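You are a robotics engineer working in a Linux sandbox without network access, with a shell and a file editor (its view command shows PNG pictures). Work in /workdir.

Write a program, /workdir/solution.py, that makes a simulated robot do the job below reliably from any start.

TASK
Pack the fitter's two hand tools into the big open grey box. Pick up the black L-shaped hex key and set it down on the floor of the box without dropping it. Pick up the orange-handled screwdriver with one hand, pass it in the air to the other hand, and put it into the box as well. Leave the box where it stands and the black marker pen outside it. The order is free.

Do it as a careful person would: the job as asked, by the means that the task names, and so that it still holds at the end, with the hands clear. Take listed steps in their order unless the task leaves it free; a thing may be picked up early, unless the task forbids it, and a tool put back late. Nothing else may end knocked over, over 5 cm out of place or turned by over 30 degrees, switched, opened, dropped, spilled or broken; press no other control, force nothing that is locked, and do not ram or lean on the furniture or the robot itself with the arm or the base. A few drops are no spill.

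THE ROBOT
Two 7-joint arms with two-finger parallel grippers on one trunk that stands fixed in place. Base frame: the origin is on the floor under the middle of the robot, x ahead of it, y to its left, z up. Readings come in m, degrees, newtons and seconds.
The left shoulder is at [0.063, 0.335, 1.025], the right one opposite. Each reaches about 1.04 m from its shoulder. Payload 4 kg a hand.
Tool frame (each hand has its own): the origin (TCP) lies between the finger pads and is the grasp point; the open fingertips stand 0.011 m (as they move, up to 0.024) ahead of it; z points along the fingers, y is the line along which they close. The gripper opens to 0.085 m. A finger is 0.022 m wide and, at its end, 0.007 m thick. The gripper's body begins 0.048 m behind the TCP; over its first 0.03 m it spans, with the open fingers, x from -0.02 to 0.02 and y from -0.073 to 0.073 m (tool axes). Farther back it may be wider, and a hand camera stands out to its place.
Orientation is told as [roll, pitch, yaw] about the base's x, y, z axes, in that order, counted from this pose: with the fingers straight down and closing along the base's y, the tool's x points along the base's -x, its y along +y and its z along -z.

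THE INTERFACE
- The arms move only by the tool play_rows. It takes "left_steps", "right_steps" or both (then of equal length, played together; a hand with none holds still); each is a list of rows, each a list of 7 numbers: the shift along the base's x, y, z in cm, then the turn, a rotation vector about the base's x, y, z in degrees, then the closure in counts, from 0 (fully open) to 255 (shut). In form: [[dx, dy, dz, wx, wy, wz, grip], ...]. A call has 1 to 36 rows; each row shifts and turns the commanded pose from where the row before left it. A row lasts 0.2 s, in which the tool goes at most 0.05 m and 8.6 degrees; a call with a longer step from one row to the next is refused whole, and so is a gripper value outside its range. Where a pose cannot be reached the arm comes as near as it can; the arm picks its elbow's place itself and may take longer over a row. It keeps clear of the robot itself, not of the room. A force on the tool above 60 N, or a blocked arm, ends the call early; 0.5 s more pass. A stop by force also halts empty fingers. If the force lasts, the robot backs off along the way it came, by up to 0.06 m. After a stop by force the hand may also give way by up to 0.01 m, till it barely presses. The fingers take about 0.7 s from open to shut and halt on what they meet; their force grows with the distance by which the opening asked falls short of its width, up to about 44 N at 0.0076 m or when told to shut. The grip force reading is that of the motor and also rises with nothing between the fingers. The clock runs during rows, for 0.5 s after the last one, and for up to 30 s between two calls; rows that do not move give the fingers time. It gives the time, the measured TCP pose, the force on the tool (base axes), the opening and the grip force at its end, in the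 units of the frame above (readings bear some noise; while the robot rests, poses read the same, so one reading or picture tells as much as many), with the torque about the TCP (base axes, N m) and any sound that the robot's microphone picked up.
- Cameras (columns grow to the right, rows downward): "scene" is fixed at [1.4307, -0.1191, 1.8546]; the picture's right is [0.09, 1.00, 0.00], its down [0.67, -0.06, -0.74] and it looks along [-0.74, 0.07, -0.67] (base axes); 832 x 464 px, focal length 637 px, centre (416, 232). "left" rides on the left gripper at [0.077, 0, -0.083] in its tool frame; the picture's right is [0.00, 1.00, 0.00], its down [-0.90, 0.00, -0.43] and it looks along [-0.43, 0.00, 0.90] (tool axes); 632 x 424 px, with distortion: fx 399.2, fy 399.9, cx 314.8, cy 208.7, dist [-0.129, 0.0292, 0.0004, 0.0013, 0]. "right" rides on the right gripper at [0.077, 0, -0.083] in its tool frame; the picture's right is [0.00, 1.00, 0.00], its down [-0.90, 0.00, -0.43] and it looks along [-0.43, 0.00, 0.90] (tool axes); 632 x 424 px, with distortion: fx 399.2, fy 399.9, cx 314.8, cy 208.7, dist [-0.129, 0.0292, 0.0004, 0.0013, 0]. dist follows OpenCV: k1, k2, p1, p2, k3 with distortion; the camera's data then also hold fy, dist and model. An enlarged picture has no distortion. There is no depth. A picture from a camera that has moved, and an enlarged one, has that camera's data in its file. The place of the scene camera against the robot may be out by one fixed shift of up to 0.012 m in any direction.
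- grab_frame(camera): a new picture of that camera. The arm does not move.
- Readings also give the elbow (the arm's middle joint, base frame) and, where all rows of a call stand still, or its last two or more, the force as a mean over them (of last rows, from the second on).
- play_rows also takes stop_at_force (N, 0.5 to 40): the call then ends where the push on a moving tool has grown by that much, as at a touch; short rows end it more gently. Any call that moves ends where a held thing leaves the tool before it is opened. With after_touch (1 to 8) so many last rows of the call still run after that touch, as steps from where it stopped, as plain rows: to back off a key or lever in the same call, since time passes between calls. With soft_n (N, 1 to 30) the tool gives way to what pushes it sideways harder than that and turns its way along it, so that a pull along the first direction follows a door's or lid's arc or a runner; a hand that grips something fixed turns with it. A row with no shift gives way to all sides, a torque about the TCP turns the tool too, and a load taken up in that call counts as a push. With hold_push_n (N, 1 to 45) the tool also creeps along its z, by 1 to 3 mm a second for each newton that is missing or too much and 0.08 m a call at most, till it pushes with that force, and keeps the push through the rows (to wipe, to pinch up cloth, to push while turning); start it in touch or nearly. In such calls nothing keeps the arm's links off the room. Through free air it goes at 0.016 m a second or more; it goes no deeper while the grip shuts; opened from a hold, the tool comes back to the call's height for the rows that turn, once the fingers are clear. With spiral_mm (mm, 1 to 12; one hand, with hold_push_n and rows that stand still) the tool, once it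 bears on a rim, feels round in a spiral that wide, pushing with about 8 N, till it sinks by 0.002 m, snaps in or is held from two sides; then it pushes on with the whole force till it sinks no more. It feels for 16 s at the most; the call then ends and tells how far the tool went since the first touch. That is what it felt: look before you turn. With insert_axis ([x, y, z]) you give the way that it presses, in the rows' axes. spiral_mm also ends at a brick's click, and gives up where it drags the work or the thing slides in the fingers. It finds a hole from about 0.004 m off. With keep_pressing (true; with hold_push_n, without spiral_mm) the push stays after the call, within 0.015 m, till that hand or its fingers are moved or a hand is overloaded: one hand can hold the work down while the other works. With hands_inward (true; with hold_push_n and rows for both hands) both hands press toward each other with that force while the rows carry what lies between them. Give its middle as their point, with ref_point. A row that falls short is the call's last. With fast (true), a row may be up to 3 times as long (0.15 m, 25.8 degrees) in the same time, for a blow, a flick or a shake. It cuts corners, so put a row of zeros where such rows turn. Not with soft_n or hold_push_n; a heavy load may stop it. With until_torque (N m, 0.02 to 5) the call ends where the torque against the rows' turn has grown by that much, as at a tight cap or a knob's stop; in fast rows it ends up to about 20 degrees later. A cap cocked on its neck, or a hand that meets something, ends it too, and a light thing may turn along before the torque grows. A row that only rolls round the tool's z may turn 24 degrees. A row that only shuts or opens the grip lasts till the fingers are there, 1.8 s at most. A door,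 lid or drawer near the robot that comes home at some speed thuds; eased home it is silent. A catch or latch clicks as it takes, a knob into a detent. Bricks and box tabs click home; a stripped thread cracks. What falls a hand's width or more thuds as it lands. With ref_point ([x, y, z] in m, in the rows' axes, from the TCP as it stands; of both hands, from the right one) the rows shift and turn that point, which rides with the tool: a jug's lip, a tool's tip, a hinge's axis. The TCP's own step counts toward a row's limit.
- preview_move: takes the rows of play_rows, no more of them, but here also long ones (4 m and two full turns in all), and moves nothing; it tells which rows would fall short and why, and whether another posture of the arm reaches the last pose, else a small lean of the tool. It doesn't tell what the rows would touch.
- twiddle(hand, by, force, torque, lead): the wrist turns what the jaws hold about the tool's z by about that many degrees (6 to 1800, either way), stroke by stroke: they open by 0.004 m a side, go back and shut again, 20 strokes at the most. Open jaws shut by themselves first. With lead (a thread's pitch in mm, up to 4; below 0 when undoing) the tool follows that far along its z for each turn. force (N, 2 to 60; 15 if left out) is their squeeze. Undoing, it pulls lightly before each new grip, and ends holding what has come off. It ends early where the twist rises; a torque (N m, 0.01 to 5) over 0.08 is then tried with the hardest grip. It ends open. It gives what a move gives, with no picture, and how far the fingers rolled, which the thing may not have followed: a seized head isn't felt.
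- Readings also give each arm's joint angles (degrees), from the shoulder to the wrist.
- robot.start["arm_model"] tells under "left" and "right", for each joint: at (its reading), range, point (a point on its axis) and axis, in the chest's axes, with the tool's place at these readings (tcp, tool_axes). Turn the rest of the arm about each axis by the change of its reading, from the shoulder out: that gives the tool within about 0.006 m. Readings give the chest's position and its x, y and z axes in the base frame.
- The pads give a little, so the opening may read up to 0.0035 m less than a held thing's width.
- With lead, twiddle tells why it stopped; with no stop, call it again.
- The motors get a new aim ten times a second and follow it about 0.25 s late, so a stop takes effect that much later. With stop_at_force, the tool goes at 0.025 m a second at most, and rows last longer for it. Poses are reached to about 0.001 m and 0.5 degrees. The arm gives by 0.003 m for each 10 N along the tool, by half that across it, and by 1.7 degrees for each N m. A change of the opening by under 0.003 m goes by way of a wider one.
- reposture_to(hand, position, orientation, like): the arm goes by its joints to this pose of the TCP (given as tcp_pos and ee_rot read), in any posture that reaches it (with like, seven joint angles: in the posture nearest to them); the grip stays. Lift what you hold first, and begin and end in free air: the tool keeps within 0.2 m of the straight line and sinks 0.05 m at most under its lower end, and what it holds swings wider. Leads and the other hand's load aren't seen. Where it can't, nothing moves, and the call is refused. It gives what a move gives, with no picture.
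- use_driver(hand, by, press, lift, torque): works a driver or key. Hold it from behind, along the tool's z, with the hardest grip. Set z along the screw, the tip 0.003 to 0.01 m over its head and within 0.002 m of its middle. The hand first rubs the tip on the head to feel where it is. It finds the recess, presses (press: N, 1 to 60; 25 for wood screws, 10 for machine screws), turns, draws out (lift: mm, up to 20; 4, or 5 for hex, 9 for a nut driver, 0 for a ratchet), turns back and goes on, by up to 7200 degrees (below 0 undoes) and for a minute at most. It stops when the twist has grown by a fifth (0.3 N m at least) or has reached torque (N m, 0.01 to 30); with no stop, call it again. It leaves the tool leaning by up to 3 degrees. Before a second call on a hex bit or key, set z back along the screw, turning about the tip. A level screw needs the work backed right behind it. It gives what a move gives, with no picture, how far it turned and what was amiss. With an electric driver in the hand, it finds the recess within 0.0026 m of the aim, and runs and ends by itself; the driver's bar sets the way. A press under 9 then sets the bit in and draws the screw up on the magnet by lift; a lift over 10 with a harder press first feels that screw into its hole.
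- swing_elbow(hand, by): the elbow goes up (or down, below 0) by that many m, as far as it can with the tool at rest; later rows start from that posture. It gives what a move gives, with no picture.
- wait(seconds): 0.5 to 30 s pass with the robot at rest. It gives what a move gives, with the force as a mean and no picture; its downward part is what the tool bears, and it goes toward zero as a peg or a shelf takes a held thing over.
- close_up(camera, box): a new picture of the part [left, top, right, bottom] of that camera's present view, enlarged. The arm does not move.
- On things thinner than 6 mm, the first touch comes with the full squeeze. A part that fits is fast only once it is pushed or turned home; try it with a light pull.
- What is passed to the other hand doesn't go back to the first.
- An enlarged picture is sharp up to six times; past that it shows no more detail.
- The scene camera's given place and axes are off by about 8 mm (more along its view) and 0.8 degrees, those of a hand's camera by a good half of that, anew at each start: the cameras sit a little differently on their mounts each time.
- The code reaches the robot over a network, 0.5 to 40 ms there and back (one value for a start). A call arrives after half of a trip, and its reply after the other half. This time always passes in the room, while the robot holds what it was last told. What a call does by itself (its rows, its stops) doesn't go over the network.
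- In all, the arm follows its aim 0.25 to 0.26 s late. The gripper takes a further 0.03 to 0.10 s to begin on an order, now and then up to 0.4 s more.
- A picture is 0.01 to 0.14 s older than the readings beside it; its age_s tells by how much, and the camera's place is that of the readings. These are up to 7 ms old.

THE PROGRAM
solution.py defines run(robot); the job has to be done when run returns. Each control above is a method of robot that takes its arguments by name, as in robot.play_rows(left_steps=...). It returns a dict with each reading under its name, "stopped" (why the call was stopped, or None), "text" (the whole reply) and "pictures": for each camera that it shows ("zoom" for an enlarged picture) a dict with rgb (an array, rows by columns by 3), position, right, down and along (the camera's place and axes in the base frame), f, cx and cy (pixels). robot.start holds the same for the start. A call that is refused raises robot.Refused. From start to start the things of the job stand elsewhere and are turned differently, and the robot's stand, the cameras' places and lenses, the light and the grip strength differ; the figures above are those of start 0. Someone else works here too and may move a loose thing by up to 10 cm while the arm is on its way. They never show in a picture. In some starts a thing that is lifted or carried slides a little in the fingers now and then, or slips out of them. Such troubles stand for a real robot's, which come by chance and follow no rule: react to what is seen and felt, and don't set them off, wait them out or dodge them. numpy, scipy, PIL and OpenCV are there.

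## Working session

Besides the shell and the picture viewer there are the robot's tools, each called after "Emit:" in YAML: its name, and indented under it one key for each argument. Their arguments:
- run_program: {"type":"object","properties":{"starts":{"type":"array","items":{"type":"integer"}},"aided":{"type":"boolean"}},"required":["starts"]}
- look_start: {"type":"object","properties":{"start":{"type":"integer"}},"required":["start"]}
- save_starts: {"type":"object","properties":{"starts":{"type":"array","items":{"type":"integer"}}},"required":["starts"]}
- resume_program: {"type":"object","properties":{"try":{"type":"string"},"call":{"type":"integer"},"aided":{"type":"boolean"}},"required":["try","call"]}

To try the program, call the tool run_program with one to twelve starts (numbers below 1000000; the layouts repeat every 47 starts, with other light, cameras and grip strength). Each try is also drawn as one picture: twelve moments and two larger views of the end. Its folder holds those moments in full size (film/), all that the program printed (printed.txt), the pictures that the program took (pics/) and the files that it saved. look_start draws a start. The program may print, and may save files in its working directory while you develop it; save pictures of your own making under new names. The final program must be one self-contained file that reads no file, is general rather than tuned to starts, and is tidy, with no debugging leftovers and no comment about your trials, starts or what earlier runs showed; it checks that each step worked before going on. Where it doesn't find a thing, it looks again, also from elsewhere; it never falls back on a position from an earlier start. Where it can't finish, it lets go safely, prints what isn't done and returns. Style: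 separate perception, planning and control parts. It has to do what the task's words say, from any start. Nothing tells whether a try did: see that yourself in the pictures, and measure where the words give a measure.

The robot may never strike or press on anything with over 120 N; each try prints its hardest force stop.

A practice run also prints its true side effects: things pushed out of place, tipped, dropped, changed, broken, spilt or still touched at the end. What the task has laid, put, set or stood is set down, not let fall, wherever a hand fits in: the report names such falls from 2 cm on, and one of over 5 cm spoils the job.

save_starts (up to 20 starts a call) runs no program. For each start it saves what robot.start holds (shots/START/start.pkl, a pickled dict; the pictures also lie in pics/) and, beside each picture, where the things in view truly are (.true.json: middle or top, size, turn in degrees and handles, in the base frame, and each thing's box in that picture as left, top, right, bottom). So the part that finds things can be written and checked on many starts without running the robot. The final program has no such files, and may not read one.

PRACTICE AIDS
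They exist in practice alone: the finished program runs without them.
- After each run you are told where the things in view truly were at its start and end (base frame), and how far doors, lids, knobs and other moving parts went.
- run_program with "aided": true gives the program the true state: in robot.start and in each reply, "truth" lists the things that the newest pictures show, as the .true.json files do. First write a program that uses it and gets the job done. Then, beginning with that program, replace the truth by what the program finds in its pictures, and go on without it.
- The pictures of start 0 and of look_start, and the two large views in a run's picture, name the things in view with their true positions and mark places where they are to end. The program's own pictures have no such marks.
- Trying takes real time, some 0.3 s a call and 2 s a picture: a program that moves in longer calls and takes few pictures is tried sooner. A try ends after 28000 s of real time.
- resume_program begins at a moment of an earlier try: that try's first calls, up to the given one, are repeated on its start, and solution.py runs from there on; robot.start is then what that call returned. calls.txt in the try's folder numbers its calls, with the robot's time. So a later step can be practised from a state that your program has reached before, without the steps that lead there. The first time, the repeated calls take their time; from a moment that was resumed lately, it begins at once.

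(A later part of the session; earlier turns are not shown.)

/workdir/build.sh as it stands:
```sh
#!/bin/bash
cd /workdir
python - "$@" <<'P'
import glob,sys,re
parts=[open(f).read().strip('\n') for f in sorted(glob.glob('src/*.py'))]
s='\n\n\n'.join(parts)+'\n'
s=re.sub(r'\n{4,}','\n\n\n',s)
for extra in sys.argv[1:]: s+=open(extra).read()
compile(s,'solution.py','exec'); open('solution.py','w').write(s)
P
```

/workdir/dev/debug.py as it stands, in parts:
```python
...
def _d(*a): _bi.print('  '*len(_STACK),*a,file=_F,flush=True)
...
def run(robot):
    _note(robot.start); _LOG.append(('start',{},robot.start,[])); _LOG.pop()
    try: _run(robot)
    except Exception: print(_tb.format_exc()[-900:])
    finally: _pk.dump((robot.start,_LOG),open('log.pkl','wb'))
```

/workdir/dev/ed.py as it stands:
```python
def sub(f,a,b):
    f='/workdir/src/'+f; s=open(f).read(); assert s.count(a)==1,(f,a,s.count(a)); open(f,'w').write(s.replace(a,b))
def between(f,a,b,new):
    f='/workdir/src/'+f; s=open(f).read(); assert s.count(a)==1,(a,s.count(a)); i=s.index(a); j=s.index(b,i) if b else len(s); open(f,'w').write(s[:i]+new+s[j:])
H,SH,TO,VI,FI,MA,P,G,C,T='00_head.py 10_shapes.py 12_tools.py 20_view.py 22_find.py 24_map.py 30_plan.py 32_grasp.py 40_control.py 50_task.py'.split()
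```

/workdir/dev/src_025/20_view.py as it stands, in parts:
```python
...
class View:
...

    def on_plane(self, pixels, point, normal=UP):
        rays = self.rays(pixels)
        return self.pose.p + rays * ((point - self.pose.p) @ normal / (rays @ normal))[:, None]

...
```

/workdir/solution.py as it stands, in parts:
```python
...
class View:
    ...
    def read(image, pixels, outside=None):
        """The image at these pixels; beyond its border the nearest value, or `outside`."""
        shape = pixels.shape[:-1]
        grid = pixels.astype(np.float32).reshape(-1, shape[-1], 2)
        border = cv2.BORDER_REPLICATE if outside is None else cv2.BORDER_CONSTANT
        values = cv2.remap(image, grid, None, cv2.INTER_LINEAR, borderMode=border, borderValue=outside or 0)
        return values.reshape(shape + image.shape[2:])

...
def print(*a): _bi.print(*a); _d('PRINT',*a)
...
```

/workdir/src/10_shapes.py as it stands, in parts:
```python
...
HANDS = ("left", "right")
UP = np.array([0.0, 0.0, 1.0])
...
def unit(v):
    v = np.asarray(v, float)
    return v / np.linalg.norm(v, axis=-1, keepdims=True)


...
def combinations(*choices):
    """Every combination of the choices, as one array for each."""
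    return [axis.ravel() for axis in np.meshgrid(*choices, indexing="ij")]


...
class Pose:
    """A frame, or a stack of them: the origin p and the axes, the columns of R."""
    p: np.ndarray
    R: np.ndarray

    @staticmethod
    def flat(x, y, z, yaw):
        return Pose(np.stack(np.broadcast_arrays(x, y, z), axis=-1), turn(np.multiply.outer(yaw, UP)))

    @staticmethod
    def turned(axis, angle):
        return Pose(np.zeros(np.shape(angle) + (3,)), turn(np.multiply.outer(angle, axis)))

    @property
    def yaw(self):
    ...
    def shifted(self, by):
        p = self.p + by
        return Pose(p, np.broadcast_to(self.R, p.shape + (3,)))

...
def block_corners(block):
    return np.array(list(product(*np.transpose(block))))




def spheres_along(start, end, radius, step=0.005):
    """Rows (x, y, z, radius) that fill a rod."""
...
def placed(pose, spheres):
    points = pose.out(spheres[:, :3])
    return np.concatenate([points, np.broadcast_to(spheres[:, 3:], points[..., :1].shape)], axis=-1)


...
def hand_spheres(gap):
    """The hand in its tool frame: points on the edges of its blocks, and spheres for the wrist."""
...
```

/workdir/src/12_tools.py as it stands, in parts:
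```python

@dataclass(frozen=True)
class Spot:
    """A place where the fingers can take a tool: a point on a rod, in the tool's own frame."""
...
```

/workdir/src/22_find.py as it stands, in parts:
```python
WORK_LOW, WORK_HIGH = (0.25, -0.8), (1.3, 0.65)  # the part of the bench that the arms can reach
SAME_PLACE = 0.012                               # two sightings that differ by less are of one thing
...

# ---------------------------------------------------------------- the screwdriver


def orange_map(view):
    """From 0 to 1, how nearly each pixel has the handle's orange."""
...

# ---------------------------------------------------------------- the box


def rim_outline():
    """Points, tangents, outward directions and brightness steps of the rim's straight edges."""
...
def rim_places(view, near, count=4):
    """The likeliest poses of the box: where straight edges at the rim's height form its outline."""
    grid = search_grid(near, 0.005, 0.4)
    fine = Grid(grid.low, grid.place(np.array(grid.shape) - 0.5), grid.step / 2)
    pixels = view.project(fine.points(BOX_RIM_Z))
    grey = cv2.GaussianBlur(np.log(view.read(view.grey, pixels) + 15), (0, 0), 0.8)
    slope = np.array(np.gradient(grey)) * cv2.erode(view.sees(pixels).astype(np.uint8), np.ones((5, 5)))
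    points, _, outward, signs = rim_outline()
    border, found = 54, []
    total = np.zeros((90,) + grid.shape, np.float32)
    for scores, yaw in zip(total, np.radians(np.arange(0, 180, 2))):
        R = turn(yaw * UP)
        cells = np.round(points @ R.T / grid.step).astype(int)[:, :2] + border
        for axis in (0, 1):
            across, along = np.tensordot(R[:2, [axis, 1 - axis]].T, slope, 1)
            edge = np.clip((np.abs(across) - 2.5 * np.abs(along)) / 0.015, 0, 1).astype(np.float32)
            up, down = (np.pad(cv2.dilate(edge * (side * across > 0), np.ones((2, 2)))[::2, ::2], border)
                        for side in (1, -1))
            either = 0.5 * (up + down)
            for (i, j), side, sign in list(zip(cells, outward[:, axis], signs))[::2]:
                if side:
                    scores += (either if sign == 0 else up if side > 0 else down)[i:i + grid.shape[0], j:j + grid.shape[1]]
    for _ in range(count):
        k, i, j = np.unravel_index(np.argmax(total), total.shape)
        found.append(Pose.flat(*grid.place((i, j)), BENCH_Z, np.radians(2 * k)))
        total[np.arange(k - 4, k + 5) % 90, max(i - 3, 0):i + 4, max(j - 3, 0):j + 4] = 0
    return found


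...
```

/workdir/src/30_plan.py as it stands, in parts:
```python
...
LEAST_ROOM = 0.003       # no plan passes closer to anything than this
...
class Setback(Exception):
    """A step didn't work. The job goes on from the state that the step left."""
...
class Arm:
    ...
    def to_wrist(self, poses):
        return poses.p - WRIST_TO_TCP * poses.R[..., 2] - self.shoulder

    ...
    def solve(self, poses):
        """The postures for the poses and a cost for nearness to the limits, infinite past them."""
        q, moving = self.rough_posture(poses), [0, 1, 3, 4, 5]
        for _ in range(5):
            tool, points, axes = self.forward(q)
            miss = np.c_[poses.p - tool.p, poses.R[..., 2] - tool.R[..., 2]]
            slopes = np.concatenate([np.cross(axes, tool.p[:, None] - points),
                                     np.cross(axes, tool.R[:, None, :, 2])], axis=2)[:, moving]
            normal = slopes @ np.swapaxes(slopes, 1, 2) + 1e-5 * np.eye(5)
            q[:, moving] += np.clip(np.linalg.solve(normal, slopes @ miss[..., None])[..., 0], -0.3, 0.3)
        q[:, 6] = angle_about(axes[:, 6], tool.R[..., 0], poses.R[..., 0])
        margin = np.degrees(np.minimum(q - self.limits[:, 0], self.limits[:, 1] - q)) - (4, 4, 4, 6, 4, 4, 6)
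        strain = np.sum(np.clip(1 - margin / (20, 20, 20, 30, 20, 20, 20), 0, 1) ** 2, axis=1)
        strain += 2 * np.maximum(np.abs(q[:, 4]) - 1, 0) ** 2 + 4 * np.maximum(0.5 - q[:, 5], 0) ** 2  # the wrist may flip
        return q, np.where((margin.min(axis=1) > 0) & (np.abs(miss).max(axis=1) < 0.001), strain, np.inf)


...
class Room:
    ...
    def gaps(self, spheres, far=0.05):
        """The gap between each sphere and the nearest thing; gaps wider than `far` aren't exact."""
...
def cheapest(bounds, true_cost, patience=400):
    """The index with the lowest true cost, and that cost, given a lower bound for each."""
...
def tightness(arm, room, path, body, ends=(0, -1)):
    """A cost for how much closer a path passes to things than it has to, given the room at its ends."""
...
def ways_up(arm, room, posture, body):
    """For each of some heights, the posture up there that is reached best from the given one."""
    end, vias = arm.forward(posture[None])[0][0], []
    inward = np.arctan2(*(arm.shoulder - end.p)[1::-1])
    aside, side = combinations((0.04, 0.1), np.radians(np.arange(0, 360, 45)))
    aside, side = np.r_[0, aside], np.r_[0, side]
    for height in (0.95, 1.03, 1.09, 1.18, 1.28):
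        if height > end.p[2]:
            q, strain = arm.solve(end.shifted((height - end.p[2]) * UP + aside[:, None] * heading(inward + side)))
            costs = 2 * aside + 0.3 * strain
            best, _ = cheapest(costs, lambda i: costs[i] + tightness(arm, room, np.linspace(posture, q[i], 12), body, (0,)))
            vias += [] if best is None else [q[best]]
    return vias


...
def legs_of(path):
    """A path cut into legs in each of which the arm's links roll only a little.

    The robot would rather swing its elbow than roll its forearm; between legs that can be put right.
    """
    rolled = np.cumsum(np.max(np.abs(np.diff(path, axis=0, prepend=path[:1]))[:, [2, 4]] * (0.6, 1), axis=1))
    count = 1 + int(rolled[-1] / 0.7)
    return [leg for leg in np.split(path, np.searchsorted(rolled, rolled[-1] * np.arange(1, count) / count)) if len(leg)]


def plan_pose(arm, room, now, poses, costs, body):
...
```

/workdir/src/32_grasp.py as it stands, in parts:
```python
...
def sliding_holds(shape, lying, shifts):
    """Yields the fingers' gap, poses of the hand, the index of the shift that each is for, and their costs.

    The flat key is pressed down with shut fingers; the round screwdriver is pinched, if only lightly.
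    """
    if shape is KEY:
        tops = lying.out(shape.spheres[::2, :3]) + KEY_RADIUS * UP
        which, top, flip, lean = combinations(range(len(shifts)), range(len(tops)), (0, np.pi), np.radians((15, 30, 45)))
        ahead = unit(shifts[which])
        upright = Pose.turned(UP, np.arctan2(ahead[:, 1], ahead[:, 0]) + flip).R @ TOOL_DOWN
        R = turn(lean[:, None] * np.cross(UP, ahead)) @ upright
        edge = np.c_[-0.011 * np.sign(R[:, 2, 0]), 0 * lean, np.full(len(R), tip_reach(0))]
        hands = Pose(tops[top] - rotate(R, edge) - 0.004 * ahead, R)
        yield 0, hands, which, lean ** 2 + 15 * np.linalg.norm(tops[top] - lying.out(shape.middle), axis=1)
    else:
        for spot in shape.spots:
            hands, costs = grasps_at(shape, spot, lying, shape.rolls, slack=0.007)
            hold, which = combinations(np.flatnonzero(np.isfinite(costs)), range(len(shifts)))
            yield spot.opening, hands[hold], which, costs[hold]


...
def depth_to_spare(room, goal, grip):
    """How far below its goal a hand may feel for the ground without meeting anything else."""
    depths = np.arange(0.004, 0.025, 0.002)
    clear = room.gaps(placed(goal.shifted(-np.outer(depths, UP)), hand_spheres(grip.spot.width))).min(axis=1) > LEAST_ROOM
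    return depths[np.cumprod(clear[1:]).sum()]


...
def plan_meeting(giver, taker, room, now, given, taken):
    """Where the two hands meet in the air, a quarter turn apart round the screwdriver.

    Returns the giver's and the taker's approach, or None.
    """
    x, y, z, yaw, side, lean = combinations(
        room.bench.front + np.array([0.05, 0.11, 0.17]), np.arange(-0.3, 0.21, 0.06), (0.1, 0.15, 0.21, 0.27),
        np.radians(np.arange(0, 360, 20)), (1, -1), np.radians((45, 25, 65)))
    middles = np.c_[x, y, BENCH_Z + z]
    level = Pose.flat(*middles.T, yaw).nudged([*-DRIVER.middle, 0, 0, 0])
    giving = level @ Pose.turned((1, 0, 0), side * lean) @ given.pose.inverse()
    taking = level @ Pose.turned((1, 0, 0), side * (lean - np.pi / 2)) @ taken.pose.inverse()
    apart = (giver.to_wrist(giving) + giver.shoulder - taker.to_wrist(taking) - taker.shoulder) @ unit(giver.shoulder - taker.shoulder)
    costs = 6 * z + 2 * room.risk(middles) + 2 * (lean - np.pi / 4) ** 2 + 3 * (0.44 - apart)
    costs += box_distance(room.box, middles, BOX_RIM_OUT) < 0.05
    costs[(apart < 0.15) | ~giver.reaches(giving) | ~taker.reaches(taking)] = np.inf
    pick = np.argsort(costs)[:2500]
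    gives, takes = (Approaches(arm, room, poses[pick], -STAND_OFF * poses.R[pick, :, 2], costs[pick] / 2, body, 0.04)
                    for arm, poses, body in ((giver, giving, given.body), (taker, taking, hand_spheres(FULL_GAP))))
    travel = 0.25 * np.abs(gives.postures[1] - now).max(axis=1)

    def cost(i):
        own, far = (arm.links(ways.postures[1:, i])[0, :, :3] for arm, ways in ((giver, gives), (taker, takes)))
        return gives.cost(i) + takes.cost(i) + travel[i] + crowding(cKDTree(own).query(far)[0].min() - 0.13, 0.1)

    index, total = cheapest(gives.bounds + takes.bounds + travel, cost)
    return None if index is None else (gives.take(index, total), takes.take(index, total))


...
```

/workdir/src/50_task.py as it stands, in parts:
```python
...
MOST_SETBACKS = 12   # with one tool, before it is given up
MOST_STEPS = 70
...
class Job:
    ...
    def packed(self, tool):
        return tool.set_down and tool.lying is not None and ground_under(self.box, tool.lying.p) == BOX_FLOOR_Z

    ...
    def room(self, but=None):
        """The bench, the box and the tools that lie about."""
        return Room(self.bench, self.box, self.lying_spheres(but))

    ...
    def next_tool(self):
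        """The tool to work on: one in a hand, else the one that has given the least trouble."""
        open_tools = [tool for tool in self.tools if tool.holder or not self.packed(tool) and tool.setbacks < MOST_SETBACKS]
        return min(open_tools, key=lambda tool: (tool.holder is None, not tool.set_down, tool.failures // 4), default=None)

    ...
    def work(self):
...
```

```bash
cd /workdir && cat src/50_task.py; cat dev/debug.py
```

```text
# =====================================================================================
# The job
# =====================================================================================

SURVEY_DISTANCE = 0.42
BENCH_SURVEY = ((0.52, 0.10), (0.48, -0.10), (0.48, -0.40), (0.72, -0.40), (0.72, -0.12), (0.58, -0.25))
BENCH_FRINGE = ((0.55, -0.62), (0.55, 0.42), (0.92, -0.15), (0.92, -0.45))
BOX_SURVEY = ((0.72, 0.18), (0.92, 0.18), (0.58, 0.15), (0.75, 0.38), (0.75, -0.05))
NARROW_GAP = 0.02    # for empty fingers in tight places
SURE = 0.2           # the support at which a sighting needs no further look
MOST_SETBACKS = 12   # with one tool, before it is given up
MOST_STEPS = 70


@dataclass(eq=False)
class Tool:
    """One of the two tools, and what is known of it."""
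    shape: Shape
    find: Callable
    lying: Pose = None      # where it was seen to lie, as long as that is believed
    guess: Pose = None      # where to look for it first
    doubted: list = field(default_factory=list)  # places where a close look didn't find it
    holder: str = None
    grip: Grip = None
    receiver: str = None    # the hand that it was passed to
    set_down: bool = False  # whether it was last let go of on the floor of the box
    relayed: bool = False   # whether it was ever put on the bench for a new grip
    setbacks: int = 0       # in all
    failures: int = 0       # since a hand last took it or set it down

    @property
    def needs_passing(self):
        return self.shape is DRIVER and self.receiver is None

    def believe(self, sightings, least=0.0, doubting=True):
        """Takes the likeliest of the sightings for the tool's place. Returns whether there is one."""
        seen = best_of([likeliest(self.shape, sightings, self.guess, self.doubted if doubting else ())], least)
        self.lying = seen and seen.pose
        self.guess = self.lying or self.guess
        return seen is not None

    def taken(self, hand, grip):
        self.holder, self.grip, self.lying, self.set_down, self.failures = hand, grip, None, False, 0

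    def left(self, guess):
        self.holder, self.grip, self.lying, self.guess = None, None, None, guess


class Job:
    def __init__(self, robot):
        self.controls = Controls(robot)
        self.arms = {hand: Arm(robot.start, hand) for hand in HANDS}
        self.tools = [Tool(KEY, find_key), Tool(DRIVER, find_driver)]
        self.bench, self.box, self.box_in_scene = BenchMap(), None, None
        self.box_known = self.bench_known = self.inspection_due = False

    # ------------------------------------------------------------ what is where

    def held_by(self, hand):
        return next((tool for tool in self.tools if tool.holder == hand), None)

    def packed(self, tool):
        return tool.set_down and tool.lying is not None and ground_under(self.box, tool.lying.p) == BOX_FLOOR_Z

    def body(self, hand):
        tool = self.held_by(hand)
        return tool.grip.body if tool else hand_spheres(round(self.controls.gap(hand), 2))

    def lying_spheres(self, but=None):
        return [placed(tool.lying, tool.shape.spheres) for tool in self.tools if tool.lying and tool is not but]

    def room(self, but=None):
        """The bench, the box and the tools that lie about."""
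        return Room(self.bench, self.box, self.lying_spheres(but))

    def room_for(self, hand):
        """The same with the other arm, as it stands."""
        other = other_hand(hand)
        return self.room().including(placed(self.controls.pose(other), self.body(other)),
                                     self.arms[other].links(self.controls.posture(other)[None])[0])

    def check_hold(self, hand):
        """Raises a setback if the hand has lost the tool that it should hold."""
        tool = self.held_by(hand)
        if tool and self.controls.gap(hand) < 0.0015:
            self.controls.set_gap(hand, NARROW_GAP)
            tool.left(laid_flat(self.box, self.controls.pose(hand) @ tool.grip.pose, tool.shape))
            raise Setback(f"the {tool.shape.name} slipped out of the {hand} hand")

    # ------------------------------------------------------------ moving about

    def travel(self, hand, posture):
        """Goes through free air to a posture; where the arm strays from the plan, it plans anew."""
        arm, controls, tool, room = self.arms[hand], self.controls, self.held_by(hand), self.room_for(hand)
        if not tool and room.clearance(arm, np.array([controls.posture(hand), posture]), self.body(hand)).min() < 0.025:
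            controls.set_gap(hand, NARROW_GAP)
        load = tool.grip.pose.out(tool.shape.middle) if tool else None
        for _ in range(6):
            *legs, last = legs_of(plan_route(arm, room, controls.posture(hand), posture, self.body(hand), load))
            if all(self.follow(hand, leg, 0.6) for leg in legs) and self.follow(hand, last, 1.2):
                return
        raise Setback(f"the {hand} arm didn't get where it was sent")

    def follow(self, hand, leg, leeway):
        """Plays a leg of a route. Returns whether the hand got to its end, with no joint further off than that."""
        controls = self.controls
        poses, joints, _ = self.arms[hand].forward(leg)
        stopped = controls.play(hand, poses)
        self.check_hold(hand)
        if stopped:
            raise Setback(f"the {hand} arm was stopped on its way")
        if np.abs(controls.posture(hand) - leg[-1]).max() > 0.35:
            controls.raise_elbow(hand, joints[-1, 3, 2])
        if 0.005 < controls.miss(hand, poses[-1]) < 0.03:
            controls.straight(hand, poses[-1])
        self.check_hold(hand)
        return controls.miss(hand, poses[-1]) < 0.01 and np.abs(controls.posture(hand) - leg[-1]).max() < leeway

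    def rest(self, hand):
        arm, poses = self.arms[hand], resting_poses(self.arms[hand])
        if np.linalg.norm(self.controls.pose(hand).p - poses.p[0]) > 0.02:
            now, costs = self.controls.posture(hand), np.zeros(len(poses.p))
            self.travel(hand, plan_pose(arm, self.room_for(hand), now, poses, costs, self.body(hand)))

    def go_to_entry(self, way):
        self.arms[way.hand].tried.append(way.goal)
        self.rest(other_hand(way.hand))
        self.travel(way.hand, way.posture)

    def look_here(self, hand):
        """Takes a picture; an empty hand first opens out of its camera's way, if it has room."""
        posture, wide = self.controls.posture(hand)[None], hand_spheres(FULL_GAP)
        if not self.held_by(hand) and self.room_for(hand).clearance(self.arms[hand], posture, wide)[0] > 0.008:
            self.controls.set_gap(hand, FULL_GAP)
        return self.controls.look(hand)

    def look_at(self, target, distance=SURVEY_DISTANCE, spin=np.pi):
        """Looks down at a point with the nearer hand."""
        hand = "left" if target[1] > -0.02 else "right"
        self.rest(other_hand(hand))
        body = self.body(hand) if self.held_by(hand) else hand_spheres(FULL_GAP)
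        now = self.controls.posture(hand)
        self.travel(hand, plan_look(self.arms[hand], self.room_for(hand), now, target, distance, body, spin))
        return self.look_here(hand)

    def looks(self, places, z=BENCH_Z, spin=np.pi):
        """Yields a view of each place that a camera can be brought over."""
        for place in places:
            try:
                yield self.look_at(np.r_[place[:2], z], spin=spin)
            except Setback as setback:
                print(f"A look was left out: {setback}.")

    # ------------------------------------------------------------ looking for things

    def locate_box(self):
        """Finds the box roughly with the scene camera, then exactly from above."""
        rough = find_box(self.controls.look("scene"))
        places = [box.p for box in (self.box, rough and rough.pose) if box] + list(BOX_SURVEY)
        found = []
        while places and not best_of(found, 0.85):
            place = places.pop(0)
            for view in self.looks([place], BOX_RIM_Z - 0.03):
                found.append(best_of([find_box(view, np.array(place))], 0.7))
                if found[-1] and sum(map(bool, found)) < 3:
                    places.insert(0, found[-1].pose.p)
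        if not any(found):
            raise Setback("the box wasn't found", weight=MOST_SETBACKS)
        box = best_of(found).pose
        for tool in filter(self.packed, self.tools):
            if np.linalg.norm(box.p - self.box.p) > SAME_PLACE:
                tool.left(tool.lying.shifted(box.p - self.box.p))
        self.box, self.box_known = box, True
        self.box_in_scene = rough.pose if rough and np.linalg.norm(rough.pose.p - box.p) < 0.06 else None

    def box_is_in_place(self):
        """Asks the scene camera whether the box still stands where it was found."""
        if self.box_in_scene and box_has_moved(self.controls.look("scene"), self.box_in_scene):
            self.box_known = False
        return self.box_known

    def survey(self):
        """Looks over the bench from several places; finds the tools and what stands round them."""
        views = list(self.looks(BENCH_SURVEY))
        for tool in self.tools:
            if not self.packed(tool):
                tool.believe([tool.find(view, self.box) for view in views], SURE)
        self.bench = BenchMap()
        self.bench.add(views, self.box, self.lying_spheres())
        self.bench_known = True

    def search(self, tool):
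        """Looks for a tool where it should be, then in the box and all over the bench."""
        first = [tool.guess.out(tool.shape.middle)] if tool.guess else []
        rounds = ((first, np.pi, tool.guess), (first, np.pi / 2, tool.guess),
                  ([self.box.p, *BENCH_SURVEY], np.pi, None), (BENCH_FRINGE, np.pi, None))
        views, sightings = [], []
        for places, spin, expected in rounds:
            for view in self.looks(places, spin=spin):
                views.append(view)
                sightings.append(tool.find(view, self.box, expected))
                if tool.believe(sightings, SURE):
                    break
            if tool.lying:
                break
        if not tool.believe(sightings):
            raise Setback(f"the {tool.shape.name} wasn't found", weight=MOST_SETBACKS // 2)
        if ground_under(self.box, tool.lying.p) == BENCH_Z:
            self.bench.add(views, self.box, self.lying_spheres())

    def inspect(self):
        """Looks into the box; a tool that isn't seen there has to be searched for."""
        self.inspection_due = False
        if not self.box_is_in_place():
            self.locate_box()
        for view in self.looks([self.box.p]):
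            for tool in filter(self.packed, self.tools):
                tool.believe([tool.find(view, self.box, tool.guess)], SURE)

    # ------------------------------------------------------------ picking up

    def best_pick(self, tool):
        """The best way to take the tool, judged also by what has to follow it; or None."""
        room, relay_cost = self.room(but=tool), 30 if tool.relayed else 8
        stretch = {hand: np.linalg.norm((self.box.p - arm.shoulder)[:2]) for hand, arm in self.arms.items()}
        near, far = sorted(HANDS, key=stretch.get)

        def then(arm, grip, most):
            if tool.needs_passing:
                return 0 if arm.hand == far else np.interp(stretch[far], (0.7, 0.95), (0, relay_cost))
            if tool.receiver == other_hand(arm.hand):
                return 2 * relay_cost
            plan = plan_packing(arm, room, grip, min(most, relay_cost))
            return plan.cost if plan else relay_cost

        return plan_pick([self.arms[near], self.arms[far]], room, tool.shape, tool.lying, then)

    def look_for(self, tool, hand):
        """Looks for a tool, near where it should be, from where the hand stands. Returns whether it is seen."""
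        return tool.believe([tool.find(self.look_here(hand), self.box, tool.guess)], SURE / 2, doubting=False)

    def back_off(self, tool, way, why):
        """Gives up an approach, and looks what has become of the tool."""
        self.controls.straight(way.hand, way.entry)
        self.look_for(tool, way.hand)
        raise Setback(why)

    def come_down_on(self, tool, way, gap):
        """Looks at the tool from an approach's entry, then feels down to its goal, corrected by that look.

        Returns the corrected approach.
        """
        controls, hand, shape, planned_for = self.controls, way.hand, tool.shape, tool.lying
        self.go_to_entry(way)
        if not self.look_for(tool, hand):
            tool.doubted.append(planned_for)
            raise Setback(f"the {shape.name} isn't where it was")
        way = way.moved(tool.lying @ planned_for.inverse())
        if shape.apart(tool.lying, planned_for) > SAME_PLACE:
            raise Setback(f"the {shape.name} lies elsewhere than it seemed to")
        if self.room(but=tool).gaps(placed(way.goal, hand_spheres(gap))).min() < LEAST_ROOM - 0.001:
            raise Setback(f"the {shape.name} lies closer to other things than it seemed to")

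        controls.set_gap(hand, gap)
        controls.straight(hand, way.entry)
        if controls.come_to(hand, way.short_of_goal(0.008)):
            controls.feel_down(hand, way.goal, 0.004)
        if controls.pose(hand).p[2] - way.goal.p[2] > 0.003:
            self.back_off(tool, way, f"the {hand} hand met something on its way to the {shape.name}")
        return way

    def fetch(self, tool):
        """Picks the tool up or, where the fingers can't get round it, first slides it into the open."""
        plan = self.best_pick(tool)
        if plan:
            return self.pick(tool, *plan)
        plan = plan_slide(self.arms.values(), self.room(but=tool), tool.shape, tool.lying)
        if plan:
            return self.slide(tool, *plan)
        tool.doubted.append(tool.lying)
        tool.lying = None
        raise Setback(f"no way for the fingers to get at the {tool.shape.name}")

    def slide(self, tool, way, gap, shift):
        """Draws the tool along the ground: pinched if the fingers come open, else pressed under them."""
        controls, hand = self.controls, way.hand
        way = self.come_down_on(tool, way, gap)
        if gap:
            controls.set_gap(hand, 0)
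            controls.straight(hand, controls.pose(hand).shifted(0.002 * UP))
        else:
            controls.bear_down(hand, 6)
        controls.straight(hand, controls.pose(hand).shifted(shift), 0.005, stop_at_force=12)
        controls.set_gap(hand, gap)
        done = (controls.pose(hand).p - way.goal.p) * (1, 1, 0)
        controls.straight(hand, way.entry.shifted(done), 0.012)
        tool.left(tool.lying.shifted(done))

    def pick(self, tool, way, spot):
        controls, hand, shape = self.controls, way.hand, tool.shape
        way = self.come_down_on(tool, way, spot.opening)
        if shape is KEY:
            controls.bear_down(hand, 1.5)  # the thin key escapes from under fingertips that don't touch the ground
        if not still_there(controls.look(hand), shape, tool.lying) and tool.failures < 3:
            self.back_off(tool, way, f"the {shape.name} isn't between the fingers")
        if not controls.shut_on(hand, spot.width):
            controls.set_gap(hand, spot.opening)
            tool.doubted.append(tool.lying)
            self.back_off(tool, way, f"the {hand} hand missed the {shape.name}")
        tool.taken(hand, grip_from(shape, spot, way.goal, tool.lying))
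        if tool.receiver != hand:
            tool.receiver = None

        lift = plan_lift(self.arms[hand], self.room(), controls.pose(hand), tool.grip)
        start = controls.pose(hand).shifted(0.008 * UP)
        for goal, step in ((start, 0.005), (start.shifted(lift), 0.012)):
            controls.straight(hand, goal, step)
            self.check_hold(hand)

    # ------------------------------------------------------------ passing on

    def pass_on(self, tool, grip, giving, taking):
        controls, planned_for = self.controls, tool.grip.pose
        giver, taker = giving.hand, taking.hand
        self.arms[giver].tried.append(giving.goal)
        self.rest(taker)
        self.travel(giver, self.arms[giver].solve(giving.goal[None])[0][0])
        controls.set_gap(taker, FULL_GAP)
        self.travel(taker, taking.posture)

        views, hand = [controls.look(giver), controls.look(taker)], controls.pose(giver)
        self.check_hold(giver)
        seen = find_held_driver(views, hand, hand @ planned_for)
        if seen is None:
            raise Setback(f"the screwdriver isn't seen in the {giver} hand")
        tool.grip = Grip(DRIVER, tool.grip.spot, hand.inverse() @ seen.pose)
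        if DRIVER.apart(tool.grip.pose, planned_for) > 0.03:
            raise Setback(f"the screwdriver has slid in the {giver} hand")
        taking = taking.moved(seen.pose @ (giving.goal @ planned_for).inverse())

        controls.set_gap(taker, grip.spot.opening)
        controls.straight(taker, taking.entry)
        if not (controls.come_to(taker, taking.goal) and controls.shut_on(taker, grip.spot.width)):
            controls.set_gap(taker, grip.spot.opening)
            controls.straight(taker, taking.entry)
            self.check_hold(giver)
            raise Setback(f"the {taker} hand didn't get hold of the screwdriver")
        controls.set_gap(giver, controls.gap(giver) + 0.02)
        tool.taken(taker, grip)
        tool.receiver = taker
        controls.straight(giver, giving.entry, 0.012)
        self.check_hold(taker)

    # ------------------------------------------------------------ putting down

    def carry_on(self, tool):
        """Passes a held tool on or packs it; where that can't be done, it goes onto the bench for a new grip."""
        if tool.failures < 4 and tool.needs_passing:
            giver, taker = self.arms[tool.holder], self.arms[other_hand(tool.holder)]
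            plan = plan_pass(giver, taker, self.room(), self.controls.posture(giver.hand), tool.grip)
            if plan:
                return self.pass_on(tool, *plan)
        elif tool.failures < 4:
            way = plan_packing(self.arms[tool.holder], self.room(), tool.grip)
            if way:
                return self.pack(tool, way)
        tool.setbacks += 2
        tool.relayed = True
        self.set_aside(tool)

    def pack(self, tool, way):
        self.go_to_entry(way)
        if not self.box_is_in_place():
            raise Setback("the box has been moved")
        self.put_down(tool, way)
        tool.set_down = self.inspection_due = True

    def set_aside(self, tool):
        other = self.arms[other_hand(tool.holder)]
        way = plan_relay(self.arms[tool.holder], other, self.room(), tool.grip)
        if way is None:
            raise Setback(f"no place to set the {tool.shape.name} down")
        self.go_to_entry(way)
        self.put_down(tool, way)

    def put_down(self, tool, way):
        """Lowers the tool from the entry till it is felt to rest, lets go, draws back and looks at it."""
        controls, hand = self.controls, way.hand

        def height():
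            return controls.pose(hand).p[2] - way.goal.p[2]

        touched = controls.straight(hand, way.short_of_goal(0.01), stop_at_force=5)
        if height() > 0.02:
            self.check_hold(hand)
        elif not touched:
            touched = controls.feel_down(hand, way.goal, depth_to_spare(self.room(), way.goal, tool.grip))
        if 0.006 < height() < 0.06:
            controls.straight(hand, way.goal, 0.002, stop_at_force=8)  # a tool that hangs askew is levelled
        if height() > (0.02 if touched else 0):  # a tool that pivots in the fingers lands without being felt
            controls.straight(hand, way.entry)
            self.check_hold(hand)
            self.box_known = False
            raise Setback(f"the {tool.shape.name} didn't come down where the ground should be")

        pose = controls.pose(hand)
        if abs(pose.R[2, 1]) > 0.1:
            controls.straight(hand, pose.shifted(0.007 * abs(pose.R[2, 1]) * UP), 0.002)
        controls.set_gap(hand, controls.gap(hand) + 0.014)
        tool.left(laid_flat(self.box, pose @ tool.grip.pose, tool.shape))
        controls.straight(hand, controls.pose(hand).shifted(-0.012 * pose.R[:, 2]), 0.005)
        controls.straight(hand, way.entry, 0.015)
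        self.look_for(tool, hand)

    # ------------------------------------------------------------ the whole job

    def next_tool(self):
        """The tool to work on: one in a hand, else the one that has given the least trouble."""
        open_tools = [tool for tool in self.tools if tool.holder or not self.packed(tool) and tool.setbacks < MOST_SETBACKS]
        return min(open_tools, key=lambda tool: (tool.holder is None, not tool.set_down, tool.failures // 4), default=None)

    def advance(self, tool):
        """Does the next step."""
        if tool is None:
            self.inspect()
        elif not self.box_known and tool.setbacks < MOST_SETBACKS:
            self.locate_box()
        elif tool.holder:
            self.carry_on(tool)
        elif not self.bench_known:
            self.survey()
        elif tool.lying is None:
            self.search(tool)
        else:
            self.fetch(tool)

    def work(self):
        for _ in range(MOST_STEPS):
            tool = self.next_tool()
            if tool is None and not self.inspection_due:
                return
            try:
                self.advance(tool)
            except Setback as setback:
                print(f"Setback: {setback}.")
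                if tool:
                    tool.setbacks += setback.weight
                    tool.failures += 1
                    if tool.holder is None and tool.failures % 3 == 0:
                        self.box_known = self.bench_known = False

    def finish(self):
        """Sets down what is still held, takes the hands out of the way and tells how things stand."""
        steps = [partial(self.set_aside, tool) for tool in self.tools if tool.holder]
        for step in steps + [partial(self.rest, hand) for hand in HANDS * 2]:
            try:
                step()
            except Setback as setback:
                print(f"Setback: {setback}.")
        for tool in self.tools:
            print(f"The {tool.shape.name} is packed." if self.packed(tool) else f"Not done: the {tool.shape.name} isn't packed.")


def run(robot):
    job = Job(robot)
    job.work()
    job.finish()


# ======================= development only =======================
import pickle as _pk, time as _tm, traceback as _tb, builtins as _bi
_LOG=[]; _F=open('dbg.txt','w'); _TRUTH={}; _STACK=[]
np.set_printoptions(precision=4,suppress=True,linewidth=200)
def _d(*a): _bi.print('  '*len(_STACK),*a,file=_F,flush=True)
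def print(*a): _bi.print(*a); _d('PRINT',*a)
def _note(r):
    for t in r.get('truth') or []: _TRUTH[t['name']]=t
def _truth(name):
    t=_TRUTH.get(name)
    return t and f"{np.array(t['centre'])} yaw {t.get('yaw')} tilt {t.get('tilt')}"
_call=Controls.call
def _c(self,name,**k):
    w=_tm.time()
    try: r=_call(self,name,**k)
    except Setback as e: _d('REFUSED',name,e); raise
    _note(r); _LOG.append((name,k,{**self.now,'pictures':r.get('pictures') or {},'truth':r.get('truth')},list(_STACK)))
    h=k.get('hand') or next((x for x in HANDS if x+'_steps' in k),None)
    if h:
        n=self.now
        _d(f"#{len(_LOG)} t{n['t']} {name[:4]} {h[0]} n{len(k.get(h+'_steps',[]))} f{k.get('stop_at_force','')} p{np.array(n[h+'_tcp_pos'])} gap {n[h+'_finger_gap']} F{n[h+'_wrist_force']} q{np.round(n[h+'_joint angles']).astype(int)}",(r.get('stopped') or '').replace('the force on the tool changed by as much as was asked','TOUCH')[:150 if 'as was asked' not in (r.get('stopped') or '') else 38],*[l[:200] for l in r['text'].split('\n') if not l.startswith(('t:','left_','right_','chest','left joints allow','right joints allow','stopped'))][:3])
    else: _d(f"#{len(_LOG)} {name} {k}")
    return r
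Controls.call=_c
def _brief(x):
    if isinstance(x,Sighting): return f"S({x.pose.p} yaw {np.degrees(x.pose.yaw):.1f} z{x.pose.R[2,2]:.0f} sc {x.score:.2f})"
    if isinstance(x,Approach): return f"A({x.hand} c{x.cost:.2f} {x.goal.p} lean {np.degrees(np.arccos(min(1,-x.goal.R[2,2]))):.0f} q{np.degrees(x.posture).round().astype(int)})"
    if isinstance(x,(Spot,)): return str(x.point)
    if isinstance(x,Grip): return f"G({x.spot.point} {x.pose.p} ax {x.pose.R[:,0].round(2)})"
    if isinstance(x,Tool): return x.shape.name
    if isinstance(x,(tuple,list)): return ' '.join(map(_brief,x))
    if isinstance(x,(str,np.ndarray)): return str(x)
    return '' if x is not None else '-'
def _wrap(f,name,post=None):
    def g(*a,**k):
        if name!='find_box': _d('>',name,_brief([x for x in a if isinstance(x,(str,Tool))]))
        _STACK.append(name); w=_tm.time()
        try: r=f(*a,**k)
        finally: _STACK.pop()
        if r is not None and _brief(r): _d('<',name,_brief(r),f'{_tm.time()-w:.1f}s',post(r) if post else '')
        return r
    return g
def _err(name,conv):
    def post(s):
        t=_TRUTH.get(name)
        if not t: return ''
        return f"err mm {((conv(s.pose)-t['centre'])*1000).round(1)} true yaw {t.get('yaw')} tilt {t.get('tilt')}"
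    return post
for _n in ('locate_box','survey','search','pick','slide','best_pick','pass_on','put_down','set_aside','inspect','finish','pack'):
    if hasattr(Job,_n): setattr(Job,_n,_wrap(getattr(Job,_n),_n))
_ERR={KEY:_err('hex key',lambda p:p.out(np.array([.0447,.0155,0]))),DRIVER:_err('cross screwdriver',lambda p:p.p)}
_lk=likeliest
def likeliest(shape,sightings,*a):
    r=_lk(shape,sightings,*a); _d('SEEN',shape.name,[round(float(max([x.score for x in s],default=0)),2) for s in sightings],_brief(r),_ERR[shape](r) if r else '')
    return r
find_box=_wrap(find_box,'find_box',_err('grey tote',lambda p:p.p+.09*UP))
plan_pass=_wrap(plan_pass,'plan_pass')
_bm=box_has_moved
def box_has_moved(v,w):
    f=fit_box(v,w); r=_bm(v,w); _d('BOXCHECK %.2f %.1f'%(f.score,1000*np.linalg.norm(f.pose.p-w.p)),r); return r
_cm=calibrate_mount
def calibrate_mount(v):
    r=_cm(v); _d('cal',v[0].camera,len(v),r); return r
_fd=find_held_driver
def find_held_driver(v,h,p):
    r=_fd(v,h,p)
    _d('HELD',_brief(r),r and 'apart %.1f'%(1000*DRIVER.apart(p,r.pose)),r and 'tilt %.1f'%np.degrees(np.arcsin(r.pose.R[2,0])),r and _ERR[DRIVER](r))
    return r
_st=still_there
def still_there(view,shape,pose):
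    fit = fit_key(view, pose, 0.5) if shape is KEY else fit_lying_driver(view, pose)
    _d('STILL',_brief(fit),'apart %.1f'%(1000*shape.apart(fit.pose,pose)),_ERR[shape](fit)); return _st(view,shape,pose)
_pd=Job.put_down
def _put(self,tool,way):
    _d('way',_brief(way)); return _pd(self,tool,way)
Job.put_down=_put
_run=run
def run(robot):
    _note(robot.start); _LOG.append(('start',{},robot.start,[])); _LOG.pop()
    try: _run(robot)
    except Exception: print(_tb.format_exc()[-900:])
    finally: _pk.dump((robot.start,_LOG),open('log.pkl','wb'))
```

```bash
cd /workdir && cp -r src dev/src_027 && awk 'length>120{print FILENAME":"FNR": "length}' src/*.py; python -m pyflakes --version; ./build.sh; python - <<'E'
import ast,re
s=open('solution.py').read()
t=ast.parse(s)
names=[]
for n in ast.walk(t):
    if isinstance(n,(ast.FunctionDef,ast.ClassDef)): names.append(n.name)
for n in t.body:
    if isinstance(n,ast.Assign):
        for x in ast.walk(n.targets[0]):
            if isinstance(x,ast.Name): names.append(x.id)
    if isinstance(n,(ast.Import,ast.ImportFrom)):
        names+= [a.asname or a.name for a in n.names]
for k in names:
    if len(re.findall(r'\b'+k+r'\b',s))<2: print('unused',k)
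E
cat dev/ed.py dev/sum.py
```

```text
src/22_find.py:334: 123
src/30_plan.py:96: 123
src/30_plan.py:250: 124
src/30_plan.py:276: 121
src/32_grasp.py:109: 121
src/32_grasp.py:196: 122
src/32_grasp.py:240: 135
src/50_task.py:419: 124
src/50_task.py:420: 123
src/50_task.py:461: 129
unused __getitem__
unused __matmul__
unused on_plane
def sub(f,a,b):
    f='/workdir/src/'+f; s=open(f).read(); assert s.count(a)==1,(f,a,s.count(a)); open(f,'w').write(s.replace(a,b))
def between(f,a,b,new):
    f='/workdir/src/'+f; s=open(f).read(); assert s.count(a)==1,(a,s.count(a)); i=s.index(a); j=s.index(b,i) if b else len(s); open(f,'w').write(s[:i]+new+s[j:])
H,SH,TO,VI,FI,MA,P,G,C,T='00_head.py 10_shapes.py 12_tools.py 20_view.py 22_find.py 24_map.py 30_plan.py 32_grasp.py 40_control.py 50_task.py'.split()
"one compact line per event of interest in runs"
import sys,glob,re,pickle,numpy as np
for d in [d for a in sys.argv[1:] for d in sorted(glob.glob('/workdir/runs/'+a))]:
    t=open(d+'/dbg.txt').read().split('\n'); o=[]
    for i,l in enumerate(t):
        l=l.strip()
        if l.startswith('PRINT') and 'is packed' not in l: o.append('!'+l[6:90].replace('Setback: the ',''))
        elif l.startswith('STILL'): m=re.search(r'sc ([\d.]+)\) apart ([\d.]+)',l); o.append('still %s/%s'%m.groups())
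        elif l.startswith('HELD'): m=re.search(r'sc ([\d.]+)\) apart ([\d.]+) tilt (\S+)',l); o.append('held '+('/'.join(m.groups()) if m else 'none'))
        elif l.startswith('BOXCHECK'): o.append('box'+l[8:].replace(' False',''))
        elif l.startswith('way'): m=re.search(r'A\((\w)\w+ c([\d.]+).*lean (\d+)',l); o.append('put %s c%s l%s'%m.groups())
        elif l.startswith('> pick') or l.startswith('> slide') or l.startswith('> set_aside') or l.startswith('> search'): o.append(l[2:].replace('hex key','K').replace('screwdriver','S'))
        elif l.startswith('< best_pick'): o.append('['+' '.join('%s%s/l%s/%s'%m for m in re.findall(r'A\((\w)\w+ c([\d.]+).*?lean (\d+).*?\) \((.*?)\)',l)).replace(', 0','').replace(' ','|')+']')
        elif l.startswith('REFUSED') or 'heard' in l or 'Traceback' in l: o.append('!!'+l[-100:])
        elif l.startswith('#') and 'stopped' in l and 'TOUCH' not in l: o.append('!!'+l[:5]+l[l.index('stopped'):][:120])
        elif l.startswith('cal') and l.endswith('None'): o.append('nocal')
    print(d.split('/')[-1]+':','; '.join(o))
python3.13: No module named pyflakes
```

```bash
cd /workdir && python - <<'E'
exec(open('/workdir/dev/ed.py').read())
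between(VI,'    def on_plane(','    @staticmethod\n    def read','')
sub(FI,'''                if side:
                    scores += (either if sign == 0 else up if side > 0 else down)[i:i + grid.shape[0], j:j + grid.shape[1]]
''','''                if side:
                    steps = either if sign == 0 else up if side > 0 else down
                    scores += steps[i:i + grid.shape[0], j:j + grid.shape[1]]
''')
sub(P,'''        strain += 2 * np.maximum(np.abs(q[:, 4]) - 1, 0) ** 2 + 4 * np.maximum(0.5 - q[:, 5], 0) ** 2  # the wrist may flip
''','''        wrist_flip = 2 * np.maximum(np.abs(q[:, 4]) - 1, 0) ** 2 + 4 * np.maximum(0.5 - q[:, 5], 0) ** 2
        within = (margin.min(axis=1) > 0) & (np.abs(miss).max(axis=1) < 0.001)
''')
sub(P,'''        return q, np.where((margin.min(axis=1) > 0) & (np.abs(miss).max(axis=1) < 0.001), strain, np.inf)
''','''        return q, np.where(within, strain + wrist_flip, np.inf)
''')
sub(P,'''            costs = 2 * aside + 0.3 * strain
            best, _ = cheapest(costs, lambda i: costs[i] + tightness(arm, room, np.linspace(posture, q[i], 12), body, (0,)))
''','''            costs, paths = 2 * aside + 0.3 * strain, np.linspace(posture, q, 12, axis=1)
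            best, _ = cheapest(costs, lambda i: costs[i] + tightness(arm, room, paths[i], body, (0,)))
''')
sub(P,'''    count = 1 + int(rolled[-1] / 0.7)
    return [leg for leg in np.split(path, np.searchsorted(rolled, rolled[-1] * np.arange(1, count) / count)) if len(leg)]
''','''    count = 1 + int(rolled[-1] / 0.7)
    cuts = np.searchsorted(rolled, rolled[-1] * np.arange(1, count) / count)
    return [leg for leg in np.split(path, cuts) if len(leg)]
''')
sub(G,'''        which, top, flip, lean = combinations(range(len(shifts)), range(len(tops)), (0, np.pi), np.radians((15, 30, 45)))
''','''        leans = np.radians((15, 30, 45))
        which, top, flip, lean = combinations(range(len(shifts)), range(len(tops)), (0, np.pi), leans)
''')
sub(G,'''    clear = room.gaps(placed(goal.shifted(-np.outer(depths, UP)), hand_spheres(grip.spot.width))).min(axis=1) > LEAST_ROOM
''','''    hands = placed(goal.shifted(-np.outer(depths, UP)), hand_spheres(grip.spot.width))
    clear = room.gaps(hands).min(axis=1) > LEAST_ROOM
''')
sub(G,'''    apart = (giver.to_wrist(giving) + giver.shoulder - taker.to_wrist(taking) - taker.shoulder) @ unit(giver.shoulder - taker.shoulder)
''','''    shoulders = giver.shoulder - taker.shoulder
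    apart = (giver.to_wrist(giving) - taker.to_wrist(taking) + shoulders) @ unit(shoulders)
''')
sub(T,'''        open_tools = [tool for tool in self.tools if tool.holder or not self.packed(tool) and tool.setbacks < MOST_SETBACKS]
        return min(open_tools, key=lambda tool: (tool.holder is None, not tool.set_down, tool.failures // 4), default=None)
''','''        due = [tool for tool in self.tools if tool.holder or not self.packed(tool) and tool.setbacks < MOST_SETBACKS]
        return min(due, key=lambda tool: (tool.holder is None, not tool.set_down, tool.failures // 4), default=None)
''')
between(T,'    def work(self):','def run(robot):','''    def work(self):
        for _ in range(MOST_STEPS):
            tool = self.next_tool()
            if tool is None and not self.inspection_due:
                return
            setback = attempt(partial(self.advance, tool))
            if setback and tool:
                tool.setbacks += setback.weight
                tool.failures += 1
                if tool.holder is None and tool.failures % 3 == 0:
                    self.box_known = self.bench_known = False

    def finish(self):
        """Sets down what is still held, takes the hands out of the way and tells how things stand."""
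        for tool in self.tools * 2:
            if tool.holder:
                attempt(partial(self.set_aside, tool))
        for hand in HANDS * 2:
            attempt(partial(self.rest, hand))
        for tool in self.tools:
            name = tool.shape.name
            print(f"The {name} is packed." if self.packed(tool) else f"Not done: the {name} isn't packed.")


def attempt(step):
    """Runs a step. Prints and returns the setback that ended it, if one did."""
    try:
        step()
        return None
    except Setback as raised:
        setback = raised
    except (ValueError, IndexError, cv2.error) as error:
        setback = Setback(f"a picture or a plan couldn't be worked out ({error})", weight=2)
    print(f"Setback: {setback}.")
    return setback


''')
sub(SH,'    return np.array(list(product(*np.transpose(block))))\n\n\n\n\n','    return np.array(list(product(*np.transpose(block))))\n\n\n')
sub(FI,'# ---------------------------------------------------------------- the screwdriver\n\n\n','# ---------------------------------------------------------------- the screwdriver\n\n')
sub(FI,'# ---------------------------------------------------------------- the box\n\n\n','# ---------------------------------------------------------------- the box\n\n')
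sub(FI,'WORK_LOW, WORK_HIGH =','# ---------------------------------------------------------------- finding things\n\nWORK_LOW, WORK_HIGH =')
sub(TO,'@dataclass(frozen=True)\nclass Spot','# ---------------------------------------------------------------- the two tools\n\n@dataclass(frozen=True)\nclass Spot')
E
awk 'length>120{print FILENAME":"FNR": "length}' src/*.py; cat >> dev/debug.py <<'E'
_att=attempt
def attempt(step):
    def s():
        try: step()
        except (ValueError, IndexError, cv2.error): _d('Traceback',_tb.format_exc()[-1500:]); raise
    return _att(s)
E
./build.sh dev/debug.py; python -c "import solution" && rm -f dbg.txt; grep -n "on_plane" dev/*.py | head
```

```text
(no output)
```

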